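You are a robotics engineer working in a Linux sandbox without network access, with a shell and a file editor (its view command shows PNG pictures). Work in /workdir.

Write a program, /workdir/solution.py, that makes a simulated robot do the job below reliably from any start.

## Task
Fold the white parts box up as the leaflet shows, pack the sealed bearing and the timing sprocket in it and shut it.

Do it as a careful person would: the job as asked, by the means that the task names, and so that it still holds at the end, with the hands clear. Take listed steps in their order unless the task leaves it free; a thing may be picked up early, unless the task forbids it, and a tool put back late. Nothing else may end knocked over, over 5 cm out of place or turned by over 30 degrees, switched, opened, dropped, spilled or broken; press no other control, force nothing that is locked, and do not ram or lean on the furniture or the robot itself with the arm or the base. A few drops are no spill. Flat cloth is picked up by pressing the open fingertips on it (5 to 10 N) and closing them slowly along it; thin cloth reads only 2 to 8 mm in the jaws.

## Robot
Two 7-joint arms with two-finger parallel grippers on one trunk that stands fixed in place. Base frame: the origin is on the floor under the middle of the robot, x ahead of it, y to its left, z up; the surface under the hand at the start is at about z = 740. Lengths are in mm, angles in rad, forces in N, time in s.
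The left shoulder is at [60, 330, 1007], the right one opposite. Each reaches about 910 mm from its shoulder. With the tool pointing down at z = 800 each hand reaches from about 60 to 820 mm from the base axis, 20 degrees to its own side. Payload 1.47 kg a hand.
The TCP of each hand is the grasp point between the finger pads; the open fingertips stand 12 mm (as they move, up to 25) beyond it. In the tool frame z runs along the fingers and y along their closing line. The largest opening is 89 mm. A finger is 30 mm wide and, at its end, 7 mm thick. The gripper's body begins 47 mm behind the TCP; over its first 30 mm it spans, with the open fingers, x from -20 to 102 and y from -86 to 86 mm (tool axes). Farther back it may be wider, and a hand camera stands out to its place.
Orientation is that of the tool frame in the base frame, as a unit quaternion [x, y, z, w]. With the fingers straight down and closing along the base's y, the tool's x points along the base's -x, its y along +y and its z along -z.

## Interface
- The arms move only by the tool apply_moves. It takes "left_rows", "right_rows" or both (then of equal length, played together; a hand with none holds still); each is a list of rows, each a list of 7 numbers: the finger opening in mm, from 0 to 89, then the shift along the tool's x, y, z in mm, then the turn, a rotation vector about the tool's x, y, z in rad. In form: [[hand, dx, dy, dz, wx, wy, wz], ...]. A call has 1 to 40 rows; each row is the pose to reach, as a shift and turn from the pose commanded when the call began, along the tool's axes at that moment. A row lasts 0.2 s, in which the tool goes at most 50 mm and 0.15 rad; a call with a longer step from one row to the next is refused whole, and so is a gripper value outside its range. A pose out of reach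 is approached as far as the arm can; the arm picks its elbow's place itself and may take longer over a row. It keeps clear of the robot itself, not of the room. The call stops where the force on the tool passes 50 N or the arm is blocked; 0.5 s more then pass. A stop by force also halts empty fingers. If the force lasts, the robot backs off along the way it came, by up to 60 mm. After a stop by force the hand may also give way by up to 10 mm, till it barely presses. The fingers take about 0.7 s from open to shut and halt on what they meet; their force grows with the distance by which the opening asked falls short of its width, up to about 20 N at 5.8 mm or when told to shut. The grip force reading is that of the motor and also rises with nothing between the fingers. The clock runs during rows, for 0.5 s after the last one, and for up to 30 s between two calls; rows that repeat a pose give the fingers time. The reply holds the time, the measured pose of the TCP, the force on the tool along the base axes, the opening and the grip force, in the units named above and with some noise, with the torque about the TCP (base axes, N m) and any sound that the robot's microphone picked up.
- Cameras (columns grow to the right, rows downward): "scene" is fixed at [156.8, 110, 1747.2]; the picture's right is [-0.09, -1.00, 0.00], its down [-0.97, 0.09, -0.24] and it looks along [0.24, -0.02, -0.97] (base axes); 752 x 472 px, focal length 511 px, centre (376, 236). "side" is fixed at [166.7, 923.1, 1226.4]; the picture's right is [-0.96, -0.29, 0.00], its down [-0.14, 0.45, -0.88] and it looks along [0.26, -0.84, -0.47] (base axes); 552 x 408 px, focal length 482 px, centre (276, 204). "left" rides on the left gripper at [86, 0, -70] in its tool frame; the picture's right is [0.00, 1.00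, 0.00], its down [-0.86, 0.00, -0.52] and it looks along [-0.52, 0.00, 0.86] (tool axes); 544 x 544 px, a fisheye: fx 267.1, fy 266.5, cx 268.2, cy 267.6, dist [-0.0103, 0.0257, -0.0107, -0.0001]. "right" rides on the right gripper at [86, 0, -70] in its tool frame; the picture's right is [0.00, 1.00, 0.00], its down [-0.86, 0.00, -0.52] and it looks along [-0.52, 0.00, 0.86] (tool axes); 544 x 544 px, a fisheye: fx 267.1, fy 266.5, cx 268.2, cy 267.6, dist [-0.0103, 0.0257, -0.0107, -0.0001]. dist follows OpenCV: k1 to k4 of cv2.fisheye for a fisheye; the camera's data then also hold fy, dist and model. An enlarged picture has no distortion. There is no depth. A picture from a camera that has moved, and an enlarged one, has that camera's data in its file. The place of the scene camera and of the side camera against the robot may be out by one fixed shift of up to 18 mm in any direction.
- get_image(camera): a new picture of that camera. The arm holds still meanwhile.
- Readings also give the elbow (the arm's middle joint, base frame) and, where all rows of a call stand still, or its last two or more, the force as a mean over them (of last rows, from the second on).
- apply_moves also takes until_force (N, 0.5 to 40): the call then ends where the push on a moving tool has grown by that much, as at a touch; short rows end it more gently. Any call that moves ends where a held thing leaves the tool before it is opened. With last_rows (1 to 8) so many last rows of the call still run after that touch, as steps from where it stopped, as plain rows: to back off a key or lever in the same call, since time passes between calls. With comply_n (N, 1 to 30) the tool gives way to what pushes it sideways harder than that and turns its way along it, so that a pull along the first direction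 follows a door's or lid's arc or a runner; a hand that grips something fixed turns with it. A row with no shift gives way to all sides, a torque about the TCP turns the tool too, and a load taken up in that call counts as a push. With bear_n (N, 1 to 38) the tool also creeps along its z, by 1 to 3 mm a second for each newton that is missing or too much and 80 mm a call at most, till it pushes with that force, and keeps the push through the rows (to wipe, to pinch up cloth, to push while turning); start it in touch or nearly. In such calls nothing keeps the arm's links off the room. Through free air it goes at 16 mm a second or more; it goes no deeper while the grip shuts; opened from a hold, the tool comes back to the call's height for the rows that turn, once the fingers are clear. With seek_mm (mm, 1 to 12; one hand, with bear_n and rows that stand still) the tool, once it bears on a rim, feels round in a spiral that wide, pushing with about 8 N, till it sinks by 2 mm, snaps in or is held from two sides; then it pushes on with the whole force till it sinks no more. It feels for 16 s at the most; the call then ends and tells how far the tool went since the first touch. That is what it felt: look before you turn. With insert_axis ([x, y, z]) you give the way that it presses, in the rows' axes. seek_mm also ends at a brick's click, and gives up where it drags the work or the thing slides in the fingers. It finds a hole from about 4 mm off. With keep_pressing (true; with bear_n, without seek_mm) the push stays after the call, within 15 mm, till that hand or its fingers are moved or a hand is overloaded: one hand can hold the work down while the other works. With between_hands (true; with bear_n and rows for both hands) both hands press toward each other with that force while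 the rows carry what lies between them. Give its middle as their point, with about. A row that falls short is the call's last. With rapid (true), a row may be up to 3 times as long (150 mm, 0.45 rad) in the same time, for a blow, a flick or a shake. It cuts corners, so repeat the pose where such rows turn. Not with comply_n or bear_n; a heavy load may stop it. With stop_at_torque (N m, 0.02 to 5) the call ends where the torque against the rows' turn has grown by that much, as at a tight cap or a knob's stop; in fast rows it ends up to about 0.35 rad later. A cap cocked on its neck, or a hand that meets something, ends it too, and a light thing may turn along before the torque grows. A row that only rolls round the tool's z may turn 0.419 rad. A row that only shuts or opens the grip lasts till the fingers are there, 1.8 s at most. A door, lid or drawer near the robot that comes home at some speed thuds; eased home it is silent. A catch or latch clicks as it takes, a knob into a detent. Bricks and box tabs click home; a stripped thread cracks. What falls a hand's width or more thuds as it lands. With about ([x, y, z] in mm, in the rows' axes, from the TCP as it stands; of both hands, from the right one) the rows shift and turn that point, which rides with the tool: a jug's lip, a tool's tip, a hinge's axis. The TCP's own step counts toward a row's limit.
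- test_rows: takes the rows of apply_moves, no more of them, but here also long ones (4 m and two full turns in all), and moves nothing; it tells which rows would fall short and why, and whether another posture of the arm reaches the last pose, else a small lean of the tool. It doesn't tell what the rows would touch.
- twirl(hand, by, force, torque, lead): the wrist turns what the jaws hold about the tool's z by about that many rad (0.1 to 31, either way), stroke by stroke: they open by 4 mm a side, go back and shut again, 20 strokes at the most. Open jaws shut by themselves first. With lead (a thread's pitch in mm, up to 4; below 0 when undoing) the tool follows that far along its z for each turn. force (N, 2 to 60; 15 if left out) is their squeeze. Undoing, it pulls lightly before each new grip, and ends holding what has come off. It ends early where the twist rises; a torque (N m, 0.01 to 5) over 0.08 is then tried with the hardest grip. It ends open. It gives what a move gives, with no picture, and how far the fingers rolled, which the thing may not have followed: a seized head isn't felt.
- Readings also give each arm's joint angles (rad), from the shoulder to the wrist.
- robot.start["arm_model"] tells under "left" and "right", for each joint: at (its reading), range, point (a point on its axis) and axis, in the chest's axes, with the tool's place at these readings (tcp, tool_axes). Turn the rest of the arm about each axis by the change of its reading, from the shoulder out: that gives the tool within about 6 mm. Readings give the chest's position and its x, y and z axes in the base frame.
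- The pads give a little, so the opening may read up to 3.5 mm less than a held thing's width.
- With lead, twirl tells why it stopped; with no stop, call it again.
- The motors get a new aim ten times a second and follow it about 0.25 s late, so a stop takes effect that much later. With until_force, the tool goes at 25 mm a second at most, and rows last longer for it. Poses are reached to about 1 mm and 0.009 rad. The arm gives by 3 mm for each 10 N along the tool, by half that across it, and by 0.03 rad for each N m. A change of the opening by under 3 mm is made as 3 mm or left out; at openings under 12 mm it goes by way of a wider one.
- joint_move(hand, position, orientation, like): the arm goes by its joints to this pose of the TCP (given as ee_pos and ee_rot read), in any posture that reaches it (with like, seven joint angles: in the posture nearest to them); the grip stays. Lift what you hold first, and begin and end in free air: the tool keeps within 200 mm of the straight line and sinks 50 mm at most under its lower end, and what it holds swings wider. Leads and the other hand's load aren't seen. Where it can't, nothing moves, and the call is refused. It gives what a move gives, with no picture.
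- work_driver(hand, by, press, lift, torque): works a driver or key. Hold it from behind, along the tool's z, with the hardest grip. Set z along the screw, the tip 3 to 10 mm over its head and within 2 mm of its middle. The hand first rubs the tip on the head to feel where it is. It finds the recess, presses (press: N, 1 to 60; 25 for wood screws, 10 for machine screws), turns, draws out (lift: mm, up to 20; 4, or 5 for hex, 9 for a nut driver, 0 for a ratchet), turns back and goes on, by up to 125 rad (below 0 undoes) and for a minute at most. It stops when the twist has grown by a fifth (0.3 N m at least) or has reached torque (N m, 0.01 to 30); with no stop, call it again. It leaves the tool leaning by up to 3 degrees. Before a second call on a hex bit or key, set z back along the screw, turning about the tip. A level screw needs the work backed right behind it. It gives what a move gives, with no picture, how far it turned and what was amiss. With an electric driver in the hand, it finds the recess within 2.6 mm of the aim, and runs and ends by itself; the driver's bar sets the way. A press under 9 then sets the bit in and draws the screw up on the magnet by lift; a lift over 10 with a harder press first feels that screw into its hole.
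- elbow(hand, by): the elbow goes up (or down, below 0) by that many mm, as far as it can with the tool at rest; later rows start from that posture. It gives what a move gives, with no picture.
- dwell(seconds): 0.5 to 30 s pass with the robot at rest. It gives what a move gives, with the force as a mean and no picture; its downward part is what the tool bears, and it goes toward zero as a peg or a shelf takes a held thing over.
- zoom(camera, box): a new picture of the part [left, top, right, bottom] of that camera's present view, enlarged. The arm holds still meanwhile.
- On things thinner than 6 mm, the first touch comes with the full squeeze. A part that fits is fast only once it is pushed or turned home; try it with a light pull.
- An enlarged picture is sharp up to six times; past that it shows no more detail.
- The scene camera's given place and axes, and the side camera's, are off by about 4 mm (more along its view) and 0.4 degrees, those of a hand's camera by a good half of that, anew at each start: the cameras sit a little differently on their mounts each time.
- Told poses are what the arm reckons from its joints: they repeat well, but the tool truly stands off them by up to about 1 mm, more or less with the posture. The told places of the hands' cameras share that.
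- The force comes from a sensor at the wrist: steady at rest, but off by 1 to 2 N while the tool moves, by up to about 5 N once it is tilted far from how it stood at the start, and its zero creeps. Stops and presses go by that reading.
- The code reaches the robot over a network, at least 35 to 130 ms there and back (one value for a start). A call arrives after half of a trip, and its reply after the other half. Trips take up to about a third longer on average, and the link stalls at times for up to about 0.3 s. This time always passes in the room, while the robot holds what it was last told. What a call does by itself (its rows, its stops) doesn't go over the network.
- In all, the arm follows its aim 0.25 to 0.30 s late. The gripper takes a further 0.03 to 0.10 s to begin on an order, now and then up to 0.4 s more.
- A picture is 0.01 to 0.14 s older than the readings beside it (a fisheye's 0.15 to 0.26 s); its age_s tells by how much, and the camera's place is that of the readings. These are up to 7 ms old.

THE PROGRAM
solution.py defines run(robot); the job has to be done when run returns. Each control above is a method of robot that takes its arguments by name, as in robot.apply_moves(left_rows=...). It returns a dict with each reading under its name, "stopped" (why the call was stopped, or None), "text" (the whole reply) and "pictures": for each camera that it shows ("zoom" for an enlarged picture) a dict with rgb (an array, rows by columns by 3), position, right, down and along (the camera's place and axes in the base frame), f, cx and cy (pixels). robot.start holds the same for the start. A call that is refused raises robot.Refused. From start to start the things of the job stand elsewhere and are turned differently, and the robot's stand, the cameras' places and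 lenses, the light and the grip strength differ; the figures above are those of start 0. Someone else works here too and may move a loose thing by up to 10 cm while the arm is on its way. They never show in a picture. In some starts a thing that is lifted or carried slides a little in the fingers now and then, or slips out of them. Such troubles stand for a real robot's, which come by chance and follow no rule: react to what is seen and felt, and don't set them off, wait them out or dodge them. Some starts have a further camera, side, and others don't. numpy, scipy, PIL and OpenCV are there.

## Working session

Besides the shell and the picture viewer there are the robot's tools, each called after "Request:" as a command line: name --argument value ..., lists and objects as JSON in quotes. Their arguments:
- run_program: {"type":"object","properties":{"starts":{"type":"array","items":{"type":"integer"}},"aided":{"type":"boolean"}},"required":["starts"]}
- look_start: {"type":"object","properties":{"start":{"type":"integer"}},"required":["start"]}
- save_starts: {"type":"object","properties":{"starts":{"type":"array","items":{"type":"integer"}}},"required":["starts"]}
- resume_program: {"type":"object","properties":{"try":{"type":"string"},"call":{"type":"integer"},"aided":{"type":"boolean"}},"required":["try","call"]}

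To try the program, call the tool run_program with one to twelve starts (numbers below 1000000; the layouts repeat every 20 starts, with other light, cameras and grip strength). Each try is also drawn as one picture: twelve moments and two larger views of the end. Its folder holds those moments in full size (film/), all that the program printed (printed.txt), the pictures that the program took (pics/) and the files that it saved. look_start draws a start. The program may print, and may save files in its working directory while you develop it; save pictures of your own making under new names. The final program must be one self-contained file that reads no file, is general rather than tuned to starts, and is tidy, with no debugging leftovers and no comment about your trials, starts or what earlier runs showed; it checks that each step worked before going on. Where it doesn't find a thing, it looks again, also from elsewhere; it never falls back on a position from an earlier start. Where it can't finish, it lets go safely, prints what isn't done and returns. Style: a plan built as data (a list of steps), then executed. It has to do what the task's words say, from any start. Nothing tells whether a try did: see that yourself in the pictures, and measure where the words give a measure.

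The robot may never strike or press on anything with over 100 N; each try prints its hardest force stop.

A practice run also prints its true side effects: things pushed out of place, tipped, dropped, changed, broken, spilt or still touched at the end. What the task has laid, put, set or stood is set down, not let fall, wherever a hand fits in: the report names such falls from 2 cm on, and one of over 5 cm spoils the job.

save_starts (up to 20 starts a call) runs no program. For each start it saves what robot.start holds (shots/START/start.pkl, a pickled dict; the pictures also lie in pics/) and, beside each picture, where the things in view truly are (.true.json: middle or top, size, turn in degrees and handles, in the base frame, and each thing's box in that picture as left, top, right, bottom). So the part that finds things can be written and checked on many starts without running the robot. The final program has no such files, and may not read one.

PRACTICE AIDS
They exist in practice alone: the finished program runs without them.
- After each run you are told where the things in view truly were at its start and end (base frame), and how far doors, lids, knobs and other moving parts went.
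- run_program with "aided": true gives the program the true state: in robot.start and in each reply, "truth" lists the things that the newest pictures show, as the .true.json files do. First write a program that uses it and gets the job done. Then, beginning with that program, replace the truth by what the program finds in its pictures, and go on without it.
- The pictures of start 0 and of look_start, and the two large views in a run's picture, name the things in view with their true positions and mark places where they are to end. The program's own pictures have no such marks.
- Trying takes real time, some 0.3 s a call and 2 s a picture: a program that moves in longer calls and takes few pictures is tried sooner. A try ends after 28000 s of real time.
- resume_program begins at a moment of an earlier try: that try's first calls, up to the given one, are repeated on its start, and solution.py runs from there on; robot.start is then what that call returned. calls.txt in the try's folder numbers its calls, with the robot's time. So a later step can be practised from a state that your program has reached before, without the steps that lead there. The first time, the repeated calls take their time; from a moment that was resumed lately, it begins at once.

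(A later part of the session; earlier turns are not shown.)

```bash
cd /workdir/dev; cat job.py
```

```text
# ---------------------------------------------------------------- what is known of the scene

SIGN = {"left": 1, "right": -1}
RIGHT_SHOULDER = vec(60, -330)
PARK_Y = {"left": 320.0, "right": -130.0}
PARK_HEIGHT = 246.0
WALLS = 87.0    # how far the box's walls stand from its middle


class Job:
    """The robot, and what it has seen of the box, the parts and the bench."""

    def __init__(self, robot):
        self.rig = Rig(robot)
        self.cameras = {hand: Camera() for hand in HANDS}
        self.box = self.bench = self.spot = None
        self.parts, self.packed = {}, dict.fromkeys(PARTS, False)
        self.attempt, self.trouble, self.tabs_home = 0, None, False

    def views(self, hands=HANDS):
        return [View(self.rig.picture(hand), self.cameras[hand]) for hand in hands]

    def overview(self):
        """Pictures of the whole bench from high up, with the hands turned both ways; from elsewhere at each attempt."""
        views, aside = [], (0, -30, 60, -90)[self.attempt % 4]
        for yaw, x in ((0, 420), (180, 520)):
            self.stand({hand: vec(x + aside, (200 - aside / 2) * sign, TABLE_Z + 280, yaw * sign, 0, 0, 0)
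                        for hand, sign in SIGN.items()})
            views += self.views()
        return views

    def stand(self, poses):
        """Go to upright poses high up, turn there, and come to rest with the elbows up."""
        rig = self.rig
        rig.move({hand: [np.r_[pose[:3], rig.aim[hand][3], 0, 0, pose[6]]] for hand, pose in poses.items()})
        rig.move({hand: [pose] for hand, pose in poses.items()}, rest=2)
        for hand, pose in poses.items():
            if abs(rig.reading[hand + "_joint angles"][2]) > 0.5:
                rig.straighten(hand, pose)
                rig.go(hand, pose, rest=1)

    def parking(self, hand, yaw, gap=0.0):
        """A place from which the hand's camera looks down on its end of the box."""
        x, y = max(self.spot.origin[0], 430) - 86, PARK_Y[hand] + np.clip(self.box.origin[1], -100, 0)
        return vec(x, y, TABLE_Z + PARK_HEIGHT, SIGN[hand] * max(SIGN[hand] * yaw, 12), 0, 0, gap)

    def park(self, yaw=180):
        self.rig.rise(HANDS, 120)
        self.stand({hand: self.parking(hand, yaw * SIGN[hand]) for hand in HANDS})

    def look(self, before, after):
        """Clear the view and measure the box and the parts again."""
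        self.park()
        views = self.views()
        box = track(views, self.box, before, after)
        if box is None:
            views += self.overview()
            box = track(views, self.box, before, after)
            self.park()
        if box is None:
            raise Failed("the box cannot be made out")
        self.box = box
        for name, known in self.parts.items():
            if self.sees(views, name, box.origin[:2], 66) or self.sees(views, name, known, 130):
                self.packed[name] = self.is_stowed(name)

    def place_of(self, name):
        return self.box.local(np.r_[self.parts[name], TABLE_Z])[:2]

    def is_stowed(self, name):
        """Whether the part lies in the box, clear of the lid's wings and flap or else where no finger fits."""
        x, y = abs(self.place_of(name))
        return (x < 50 and y < 20) or (38 < x < WALLS and 38 < y < WALLS)

    def sees(self, views, name, middle, half):
        """Whether the part shows within `half` of `middle`; if so, its place is noted."""
        seen = find_part(views, name, middle, np.broadcast_to(half, 2), self.box, self.bench)
        if seen is not None:
            self.parts[name] = seen
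        return seen is not None

    def reach(self, goals):
        """From the parking places to the goals, one hand after the other, if the box still lies as seen."""
        rig = self.rig
        self.stand({hand: self.parking(hand, goal[3], goal[6]) for hand, goal in goals.items()})
        for hand, goal in goals.items():
            rig.go(hand, changed(goal, z=max(goal[2], TABLE_Z + 110)), rest=2)
        self.confirm(goals)
        rig.move({hand: [goal] for hand, goal in goals.items()}, speed=150.0, rest=2)
        for hand in goals:
            rig.tare(hand)

    def confirm(self, hands):
        if agreement(self.views(hands), self.box) < (0.3 if self.attempt else 0.52):
            raise Failed("the box has been moved")

    def let_go(self):
        """Open what pinches the card and draw each hand back along its fingers, the holding hand last."""
        rig = self.rig
        for hand in sorted(HANDS, key=lambda hand: rig.force(hand)[2]):
            pose = rig.pose(hand)
            if pose[2] < TABLE_Z + 120:
                with suppress(Failed, rig.robot.Refused):
                    rig.go(hand, pose, speed=40.0)
                    if 1.5 < rig.width(hand) < 44:
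                        rig.grip(hand, 62)
                    rig.go(hand, shifted(rig.aim[hand], -70 * orientation(pose)[:, 2]), speed=80.0)


# ---------------------------------------------------------------- getting ready

def survey(job):
    """Find the blank, the parts and a free place to work in."""
    if not job.attempt:
        for hand in HANDS:
            job.rig.straighten(hand, vec(420, 200 * SIGN[hand], TABLE_Z + 280, 0, 0, 0, 0))
    views = job.overview()
    box = search(views, Box(480, 60, 0), 240, 60)
    box = refine(views, box, (12, 8, 6, 4, 2.5, 2, 2), calibrate=True)
    if agreement(views, box) < 0.6:
        raise Failed("the blank cannot be made out")
    job.box, job.bench = box, Bench(views, box)
    job.spot = free_spot(job.bench)
    locate_parts(job, views, PARTS)


def locate_parts(job, views, names):
    for name in names:
        if not job.sees(views, name, (500, -50), (340, 500)):
            raise Failed(f"the {name} cannot be found")


def free_spot(bench):
    """Where the blank lies square to the robot, on the bench, clear of the leaflet and in easy reach."""
    def cost(spot):
        outline = spot.edges()[0]
        crowded = max(0, 50 - bench.read(bench.room, outline).min())
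        overhang = max(0, 20 - bench.read(bench.inside, outline).min())
        return 100 * crowded + 10 * overhang + abs(spot.origin[0] - 450)
    return min((Box(x, 0, 0) for x in range(350, 511, 5)), key=cost)


def between(box, goal, share):
    return Box(*(box.numbers() + (goal.numbers() - box.numbers()) * share)[:3])


def leeway(job, points):
    """How far a part's middle at these points is from the blank's way to its spot and the fingers' places there."""
    swept = [between(job.box, job.spot, share).distance(points) for share in np.linspace(0, 1, 9)]
    fingers = [np.linalg.norm((points - job.spot.point(place))[..., :2], axis=-1) - 20
               for place in ((0, -222, 0), (-160, 0, 0), (160, 0, 0))]
    return np.min(swept + fingers, 0)


def out_of_the_way(job, name):
    return leeway(job, np.r_[job.parts[name], TABLE_Z]) > 42


def move_aside(job, name):
    """Set the part down at the nearest place where it hinders nothing."""
    bench, grid = job.bench, job.bench.grid
    free = (leeway(job, grid) > 65) & (job.spot.local(grid)[..., 1] < -130)
    free &= (bench.read(bench.inside, grid) > 50) & (bench.read(bench.room, grid) > 90)
    free &= abs(np.linalg.norm(grid[..., :2] - RIGHT_SHOULDER, axis=-1) - 430) < 190
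    for other in job.parts.keys() - {name}:
        free &= np.linalg.norm(grid[..., :2] - job.parts[other], axis=-1) > 100
    if not free.any():
        raise Failed(f"there is no room for the {name}")
    goal = grid[free][np.linalg.norm(grid[free][:, :2] - job.parts[name], axis=1).argmin()]
    held = pick_up(job, name)
    carry(job, name, [held, np.r_[goal[:2], held[2:]]], 0.0)


def lies_near(job, spot):
    return np.linalg.norm(job.box.origin - spot.origin) < 18 and abs(job.box.yaw - spot.yaw) < 6


def slide_box(job, goal):
    """Press on the card where it lies flat and draw the box along the bench."""
    rig, box = job.rig, job.box
    front = -117 if abs(box.folds["front wall"]) < 8 else -10
    holds = {"right": ((0, front, CARD), -180, (0, -10))}
    if box.folds["back wall"] < 8:
        holds["left"] = (0, 225, CARD), 180, (0, 10)

    def spots(box):
        return {hand: box.pose(*hold) for hand, hold in holds.items()}
    job.reach({hand: hover(spot) for hand, spot in spots(box).items()})
    press_down(rig, spots(box), 8.0)
    stages = [spots(between(box, goal, share)) for share in np.linspace(0, 1, 21)]
    rig.move({hand: [rig.aim[hand] + stage[hand] - stages[0][hand] for stage in stages] for hand in holds},
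             speed=50.0, rest=2)
    lag = {hand: (stages[-1][hand] - rig.pose(hand))[:3] * (1, 1, 0) for hand in holds}
    rig.move({hand: [shifted(rig.aim[hand], lag[hand])] for hand in holds}, speed=30.0, rest=2)
    job.box = goal.folded(box.folds)


def calibrate(job):
    """See the blank with both hands turned both ways, which shows how the cameras sit on them."""
    views = []
    for yaw, shift in ((0, 130), (180, 0)):
        job.stand({hand: shifted(job.parking(hand, yaw * SIGN[hand]), vec(shift, 0, 0)) for hand in HANDS})
        views += job.views()
    job.box = refine(views, job.box, (6, 4, 2.5, 2, 2), calibrate=True)


# ---------------------------------------------------------------- folding

def fold_side(job, where):
    rig, box, side = job.rig, job.box, SIDES[where]
    crease = Crease(rig, box, "right", 0, (86.5 * side, 0), (side, 0), 52.0)
    hold = box.pose((0, 35, CARD), 270, (0, 28))
    job.reach({"right": crease.ready(), "left": hover(hold)})
    press_down(rig, {"left": hold})
    if box.folds[f"{where} side"] < 15:
        crease.prise(11.0)
    crease.fold_over(151, 8, aside=(0, -25, 0))


def fold_ear(job, where, end):
    """One hand pinches the side wall upright, the other sweeps the ear round."""
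    rig, box, side, way = job.rig, job.box, SIDES[where], {"front": -1, "back": 1}[end]
    holder, sweeper = ("left", "right") if end == "front" else ("right", "left")

    def arc(degrees):
        cos, sin = np.cos(np.radians(degrees)), np.sin(np.radians(degrees))
        ear, behind = vec(-side * sin, way * cos, 0), vec(side * cos, way * sin, 0)
        return box.pose(vec(86.5 * side, 88.3 * way, 22) + 38 * ear + behind * (1.5 + abs(behind) @ [FINGER, 10, 0]), 0)
    first = min(-10, box.folds[f"{where} {end} ear"]) - 16
    job.reach({sweeper: changed(arc(first), z=TABLE_Z + 85),
               holder: box.pose((86.5 * side, -42 * way, 28), -270 * way, (0, -20 * way), gap=56)})
    rig.grip(holder, 0)
    rig.go(sweeper, arc(first), speed=70.0)
    rig.go(sweeper, *map(arc, np.linspace(first + 6, 172, 32)), speed=60.0, rest=2)
    rig.go(sweeper, *map(arc, np.linspace(166, 65, 9)), changed(arc(65), z=TABLE_Z + 85), speed=100.0)
    rig.grip(holder, 56)


def hold_floor(job, goal):
    """The left hand holds the box down by its floor; the right one stands ready at `goal`."""
    hold = job.box.pose((0, 38, CARD), 270, (0, 17))
    job.reach({"right": goal, "left": hover(hold)})
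    press_down(job.rig, {"left": hold})


def raise_front(job):
    """Stand the front wall up and crease the inner wall in over the ears."""
    rig, box = job.rig, job.box
    crease = Crease(rig, box, "right", -270, (0, -91.5), (0, -1), 107.8)
    hold_floor(job, crease.ready())
    if box.folds["front wall"] < 12:
        crease.prise(6.0, upto=42, sag=3.0)
    else:
        rig.go("right", crease.pose(100, 25), crease.pose(75, 55), speed=60.0)
    over = (60, 72), (40, 80), (15, 88), (0, 92), (-15, 90), (-30, 84), (-40, 72), (-42, 65), (-43, 57), (-72, 56)
    rig.go("right", *(crease.pose(*point) for point in over), speed=40.0, rest=2)
    PEEK(job, 'over')
    rig.go("right", *(box.pose(on_inner_wall(90, roll, 40) + (0, FINGER, -3), -270) for roll in (105, 120, 135)),
           speed=30.0, rest=2)
    PEEK(job, 'hook')
    rig.go("right", *(crease.pose(*point) for point in ((-72, 50), (-60, 70), (-30, 100), (0, 110))), speed=50.0)


def roll_front(job):
    """With one finger on either side, turn the inner wall down and squeeze it against the front wall."""
    rig, box = job.rig, job.box

    def rolled(wall, roll):
        tip, lean = on_inner_wall(wall, roll, 36), min(40, (180 - roll) / 2)
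        gap = min(62, (tip[1] + 93.5) / np.cos(np.radians(lean))) if roll > 95 else 62
        return from_front(box, tip, lean, gap)

    def astride(z, lean, gap, span):
        return box.pose((0, -93 + span / 2, z), -180, (0, -lean), gap)

    def follow(*poses):
        for pose in poses:
            for _ in range(3):
                with suppress(Slipped):     # the springy wall gives way between the jaws
                    rig.go("right", pose, speed=30.0, rest=3)
                    break
            PEEK(job, 'roll')
    hold_floor(job, rolled(35, 40))
    follow(*(rolled(*folds) for folds in ((48, 50), (60, 60), (75, 75), (87, 92), (90, 115), (90, 135), (90, 150))))
    follow(astride(18, 3, 30, 30))
    for _ in range(5):
        gap = rig.width("right")
        follow(astride(6, 0, gap + 2, gap), astride(6, 9, 0, gap - 8))
        if rig.width("right") < 18:
            break
        follow(astride(12, 9, 0, gap - 8))
    follow(astride(5, 0, 0, 11), astride(5, 0, 14, 12), astride(15, 0, 14, 12), astride(15, 0, 0, 11),
           astride(4, 0, 0, 11))
    rig.go("right", rig.pose("right"), speed=30.0)
    rig.grip("right", 40)
    rig.go("right", changed(rig.aim["right"], z=TABLE_Z + 105), speed=80.0)
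    press_tabs(job)


def press_tabs(job):
    rig, top = job.rig, job.box.pose((0, -88, 56), -270)
    rig.go("right", changed(top, z=TABLE_Z + 105), hover(top), rest=2)
    rig.tare("right")
    PEEK(job, 'above')
    for force in (8, 16, 25, 34):
        rig.bear({"right": (changed(top, z=min(top[2], rig.pose("right")[2])), UP * force)})
        PEEK(job, 'pressed')
    job.tabs_home = rig.clicks >= 2 or (rig.force("right")[2] > 18 and 52 < rig.pose("right")[2] - TABLE_Z < 57)
    rig.rise(["right"], 110)


def fold_back(job):
    """Hold the back wall down, swing the tray up square to it, and let it back."""
    rig, box = job.rig, job.box
    crease = Crease(rig, box, "right", -270, (0, 91.5), (0, -1), 184.5)
    hold = box.pose((0, 122, CARD), 270, (0, 25))
    job.reach({"right": crease.ready(), "left": hover(hold)})
    press_down(rig, {"left": hold})
    crease.prise(6.0, upto=42)
    crease.swing((42, 50, 62, 76, 90, 76, 62, 48, 36), 6.0)
    rig.go("right", crease.pose(168, 80), crease.pose(192, 70), speed=40.0)
    PEEK(job, 'clear')
    ease_off(rig, "left", 25)


def fold_wing(job, where):
    rig, box, side = job.rig, job.box, SIDES[where]
    crease = Crease(rig, box, "left", 0, (82 * side, 236), (side, 0), 44.3)
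    hold = box.pose((-48 * side, 220, CARD), -270, (0, -24))
    job.reach({"left": crease.ready(), "right": hover(hold)})
    press_down(rig, {"right": hold})
    if box.folds[f"{where} wing"] < 15:
        crease.prise({"near": 13.0, "far": 11.0}[where])
    crease.fold_over(173, 2, aside=(0, 20, 0))
    rig.rise(["left"], 150)
    ease_off(rig, "right", 70)


def fold_flap(job):
    """The flap is left short of square: its spring is what keeps the lid shut."""
    rig, box = job.rig, job.box
    crease = Crease(rig, box, "left", 270, (0, 316), (0, 1), 43.5)
    hold = box.pose((0, 200, CARD), -270, (0, -10))
    job.reach({"left": crease.ready(), "right": hover(hold)})
    press_down(rig, {"right": hold})
    if box.folds["flap"] < 15:
        crease.prise(11.0)
    crease.fold_over(112, 0)
    rig.rise(["left"], 190)
    ease_off(rig, "right", 60)


def crease_lid(job):
    """Get under the lid's end, hold the back wall down, and stand the lid up."""
    rig, box = job.rig, job.box

    def lift(speed, *angles):
        rig.go("left", *(from_behind(box, on_back(158, 0, angle)) for angle in angles), speed=speed)
    hold, outside = box.pose((0, 116, CARD), -270, (0, -14)), from_behind(box, vec(0, 356, 13))
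    job.reach({"right": hover(hold, 25), "left": outside})
    lift(80.0, 5)
    PEEK(job, 'under')
    press_down(rig, {"right": hold})
    PEEK(job, 'held')
    lift(110.0, *range(10, 86, 5))
    PEEK(job, 'up')
    lift(120.0, *range(80, 19, -5))
    PEEK(job, 'down')
    ease_off(rig, "right", 25)
    PEEK(job, 'eased')
    rig.go("left", outside)


# ---------------------------------------------------------------- packing and shutting

LOOKOUT = vec(40, 0, 62)    # where the fingertips stand, from a part, for the hand's camera to see it whole


def grasp_frame(job, name):
    """The part's place, turned so that the hand reaches it and the open fingers keep clear of other things."""
    middle, side = job.parts[name], np.sign(abs(job.place_of(name)).max() - WALLS)

    def clearance(yaw):
        frame = Frame(*middle, yaw)
        fingers = frame.point([(x, y, 0) for x in (-FINGER, 0, FINGER) for y in (-45, 45)])
        others = [np.linalg.norm(fingers[:, :2] - job.parts[other], axis=1).min() - 25
                  for other in job.parts.keys() - {name}]
        reach = 230 - abs(np.linalg.norm(frame.point(LOOKOUT)[:2] - RIGHT_SHOULDER) - 470)
        walls = side * (np.abs(job.box.local(fingers)[:, :2]).max(1) - WALLS) - 21
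        return min(30, reach, *others, *walls)
    heading = np.degrees(np.arctan2(*(middle - RIGHT_SHOULDER)[::-1]))
    return Frame(*middle, max(min(0, heading - 20) - np.arange(0, 255, 15), key=clearance))


def sight(job, name):
    """Bring the right hand's camera close over the part, and tell whether it shows there."""
    rig = job.rig
    job.stand({hand: job.parking(hand, 0 if hand == "right" else 180) for hand in HANDS})
    rig.go("right", grasp_frame(job, name).pose(LOOKOUT + UP * 50, 0))
    for _ in range(3):
        known = job.parts[name]
        rig.go("right", grasp_frame(job, name).pose(LOOKOUT, 0), rest=2)
        if not job.sees(job.views(["right"]), name, known, 110):
            break
        LOG('seen', name, known, job.parts[name], SCORES[name])
        if np.linalg.norm(job.parts[name] - known) < 15:
            return True
    rig.rise(["right"], 120)
    return False


def pick_up(job, name):
    """Grip the part from above, and tell the pose in which it would be lifted a little."""
    rig = job.rig
    if not sight(job, name):
        locate_parts(job, job.overview(), [name])
        if not sight(job, name):
            raise Failed(f"the {name} is not where it was seen")
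    frame = grasp_frame(job, name)
    level, gap = (CARD, 64) if abs(job.place_of(name)).max() < WALLS else (0, 76)
    rig.go("right", frame.pose((0, 0, 62), 0, gap=gap), rest=2)
    rig.go("right", frame.pose((0, 0, level + 3), 0, gap=gap), speed=60.0, rest=2)
    job.confirm(["left"])
    rig.grip("right", 40, rest=4)
    if not is_holding(rig):
        rig.grip("right", gap)
        raise Failed(f"the jaws did not get the {name}")
    return frame.pose((0, 0, level + 28), 0, gap=40)


def is_holding(rig):
    return 44 < rig.width("right") < 56


def set_down(job, name, way, level):
    """Lift the part to the way's first pose, follow the way, and lower it till the surface at `level` takes it."""
    rig = job.rig
    rig.go("right", way[0], speed=60.0)
    rig.go("right", *way[1:], speed=120.0, rest=2)
    if not is_holding(rig):
        raise Failed(f"the {name} slipped out of the jaws")
    rig.tare("right")
    for z in (18, 14, 10, 7, 4.5, 2):
        rig.go("right", changed(way[-1], z=TABLE_Z + level + z), speed=60.0 if z == 18 else 20.0, rest=2)
        if rig.force("right")[2] > 2.5:
            break
    PEEK(job, 'low')
    LOG('set', z, rig.force('right'), rig.width('right'))
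    rig.grip("right", 64, rest=3)
    job.parts[name] = way[-1][:2]


def carry(job, name, way, level):
    """Set the part down at the way's end or, if that fails with the part still held, back where it was."""
    try:
        set_down(job, name, way, level)
    except Failed:
        if is_holding(job.rig):
            set_down(job, name, [changed(pose, z=TABLE_Z + 90) for pose in (job.rig.aim["right"], way[0])], 0.0)
        raise


def pack(job, name):
    """Carry the part low to the box and just over its wall, or move it to its place within the box."""
    box = job.box
    other, = (job.parts[other] for other in job.parts.keys() - {name})
    slot = max((vec(x, 0) for x in (-35, 35, -44, 44)),
               key=lambda slot: min(66, np.linalg.norm(box.point((*slot, 0))[:2] - other)))
    held = pick_up(job, name)

    def at(place, z):
        return box.pose((*place, z), -180 * (held[3] < -90), gap=held[6])
    start = job.place_of(name)
    near = start * 150 / abs(start).max()
    if abs(start).max() < WALLS:
        way = [np.r_[at(slot, 31)[:3], held[3:]]]
    else:
        way = [np.r_[at(near, 28)[:3], held[3:]], at(near, 28), at(near, 68), at(np.clip(near, -40, 40), 68)]
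    carry(job, name, [held, *way, at(slot, 31)], CARD)


def on_lid(box, lid, gap=56):
    """The right hand's upper fingertip on the lid's end, the lower one in front of the flap."""
    return from_front(box, on_back(153, 88, lid), 20, gap)


def tuck_flap(job):
    """The left hand brings the lid over and backs the box; the right one, astride the lid's end, steers the flap in."""
    rig, box = job.rig, job.box
    wall, lid = box.folds["back wall"], box.folds["lid"]

    def at_flap(lid, flap):
        return from_front(box, on_back(20, 88, lid, flap), 45, 30, finger=-1)
    stop = box.pose((0, -96.4, 38), -180, (0, -58))
    job.reach({"right": shifted(stop, box.axes @ (0, -12, 0)), "left": from_behind(box, vec(0, 280, 40))})
    rig.move({"right": [stop], "left": [from_behind(box, on_back(25, wall - 10, lid - 10))]}, speed=80.0)
    rig.go("left", *(from_behind(box, on_back(25, *folds)) for folds in np.linspace((wall, lid), (75, 55), 4)),
           from_behind(box, on_back(25, 87, 58), 45), from_behind(box, on_back(60, 87, 66), 30), speed=40.0, rest=2)
    PEEK(job, 'over')
    clear = box.axes @ (0, -40, 0)
    rig.go("right", shifted(stop, clear), shifted(at_flap(58, 55), clear), at_flap(58, 55), speed=80.0)
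    rig.go("right", at_flap(70, 62), speed=30.0, rest=2)
    PEEK(job, 'flap')
    rig.go("left", from_behind(box, on_back(60, 87, 40), 30), from_behind(box, vec(0, 112, 85)),
           from_behind(box, vec(0, 108, 40)), speed=80.0)
    rig.go("left", from_behind(box, on_back(40, 88)), speed=30.0, rest=2)
    rig.go("right", at_flap(71, 80), at_flap(72, 104), speed=30.0, rest=2)
    PEEK(job, 'aimed')
    rig.go("right", at_flap(79, 102), at_flap(82, 101), speed=30.0, rest=2)
    PEEK(job, 'in')
    rig.go("right", on_lid(box, 83, 30), on_lid(box, 84), speed=12.0, rest=2)
    PEEK(job, 'handed')


def shut_lid(job):
    rig, box = job.rig, job.box
    if box.folds["back wall"] + box.folds["lid"] < 160:
        tuck_flap(job)
    else:
        job.reach({"right": on_lid(box, 70), "left": from_behind(box, vec(0, 125, 40))})
        rig.go("left", from_behind(box, on_back(40, 88)), speed=30.0)
    rig.go("right", on_lid(box, 93), speed=30.0, rest=2)
    rig.wait(8)
    PEEK(job, 'pressed')
    rig.go("right", on_lid(box, 80), speed=30.0)
    rig.go("left", shifted(rig.aim["left"], box.axes @ (0, 30, 0)), speed=30.0)


# ---------------------------------------------------------------- the plan

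@dataclass
class Step:
    what: str
    act: Callable
    args: tuple = ()
    done: Callable = None                       # the check; without one, the action checks itself
    folds: dict = field(default_factory=dict)   # how the panels should stand afterwards
    needs: tuple = ()                           # earlier steps that must still hold


def total(job, *names):
    return sum(job.box.folds[name] for name in names)


def panel_step(name, act, args, rest, least, needs, also=()):
    return Step(f"fold the {name}", act, args, lambda job: total(job, name) >= least, {name: rest, **dict(also)}, needs)


def slide_step(what, y, needs=()):
    def goal(job):
        return Box(job.spot.origin[0], y, 0)
    return Step(what, lambda job: slide_box(job, goal(job)), done=lambda job: lies_near(job, goal(job)), needs=needs)


CLEAR = tuple(Step(f"move the {name} out of the way", move_aside, (name,), partial(out_of_the_way, name=name))
              for name in PARTS)
AT_SPOT = (*CLEAR, slide_step("slide the blank to a free place", 0.0, CLEAR))
LID_AT_HAND = (slide_step("slide the lid within easy reach", -100.0),)
PACKED = tuple(Step(f"pack the {name}", pack, (name,), lambda job, name=name: job.packed[name]) for name in PARTS)

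PLAN = [
    Step("find the blank and the parts", survey),
    *AT_SPOT,
    Step("calibrate the cameras", calibrate),
    *(panel_step(f"{where} side", fold_side, (where,), 85, 76, AT_SPOT,
                 {f"{where} front ear": -11, f"{where} back ear": -11}) for where in SIDES),
    *(panel_step(f"{where} {end} ear", fold_ear, (where, end), 90, 72, AT_SPOT)
      for end in ("front", "back") for where in SIDES),
    Step("raise the front wall", raise_front, (),
         lambda job: total(job, "front wall") > 35 and total(job, "front wall", "wall top", "inner wall") > 90,
         {"front wall": 51, "wall top": 48, "inner wall": 18}, AT_SPOT),
    Step("roll the inner wall down till its tabs click", roll_front, (),
         lambda job: job.tabs_home and total(job, "front wall") > 78 and total(job, "wall top", "inner wall") > 150,
         {"front wall": 89.5, "wall top": 88, "inner wall": 91, "near side": 89, "far side": 89}, AT_SPOT),
    *LID_AT_HAND,
    panel_step("back wall", fold_back, (), 25, 9, LID_AT_HAND),
    *(panel_step(f"{where} wing", fold_wing, (where,), 98, 89, LID_AT_HAND) for where in SIDES),
    panel_step("flap", fold_flap, (), 58, 45, LID_AT_HAND),
    Step("crease the lid", crease_lid, (), lambda job: total(job, "lid") > 25,
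         {"back wall": 25, "lid": 34}, LID_AT_HAND),
    *PACKED,
    Step("shut the lid", shut_lid, (),
         lambda job: total(job, "back wall") > 81 and total(job, "back wall", "lid") > 176,
         {"back wall": 88, "lid": 93, "flap": 86}, PACKED),
]
ATTEMPTS = 5


def tried(job, action, *args):
    """Whether the action ran to its end; if it did not, the hands let go."""
    try:
        action(*args)
    except (Failed, job.rig.robot.Refused) as trouble:
        LOG('TROUBLE', trouble)
        job.trouble = trouble
        job.let_go()
        return False
    return True


def carry_out(job, step):
    """Act, look, and act again till the step's check holds."""
    before = job.box.folds if job.box else {}
    for attempt in range(ATTEMPTS + 1):
        if step.done and step.done(job):
            return
        if attempt == ATTEMPTS:
            raise Failed(job.trouble)
        for need in step.needs:
            carry_out(job, need)
        job.attempt, job.trouble = attempt, "its check does not hold"
        if tried(job, step.act, job, *step.args) and not step.done:
            return
        if job.spot and not any(tried(job, job.look, before, step.folds) for _ in range(2)):
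            raise Failed(job.trouble)


def run(robot):
    job = Job(robot)
    for index, step in enumerate(PLAN):
        try:
            LOG('STEP', step.what)
            carry_out(job, step)
        except Failed as trouble:
            print(f"Could not {step.what}: {trouble}.")
            print("Not done:", "; ".join(left.what for left in PLAN[index:]))
            return
    print("The box is folded, packed and shut.")
```

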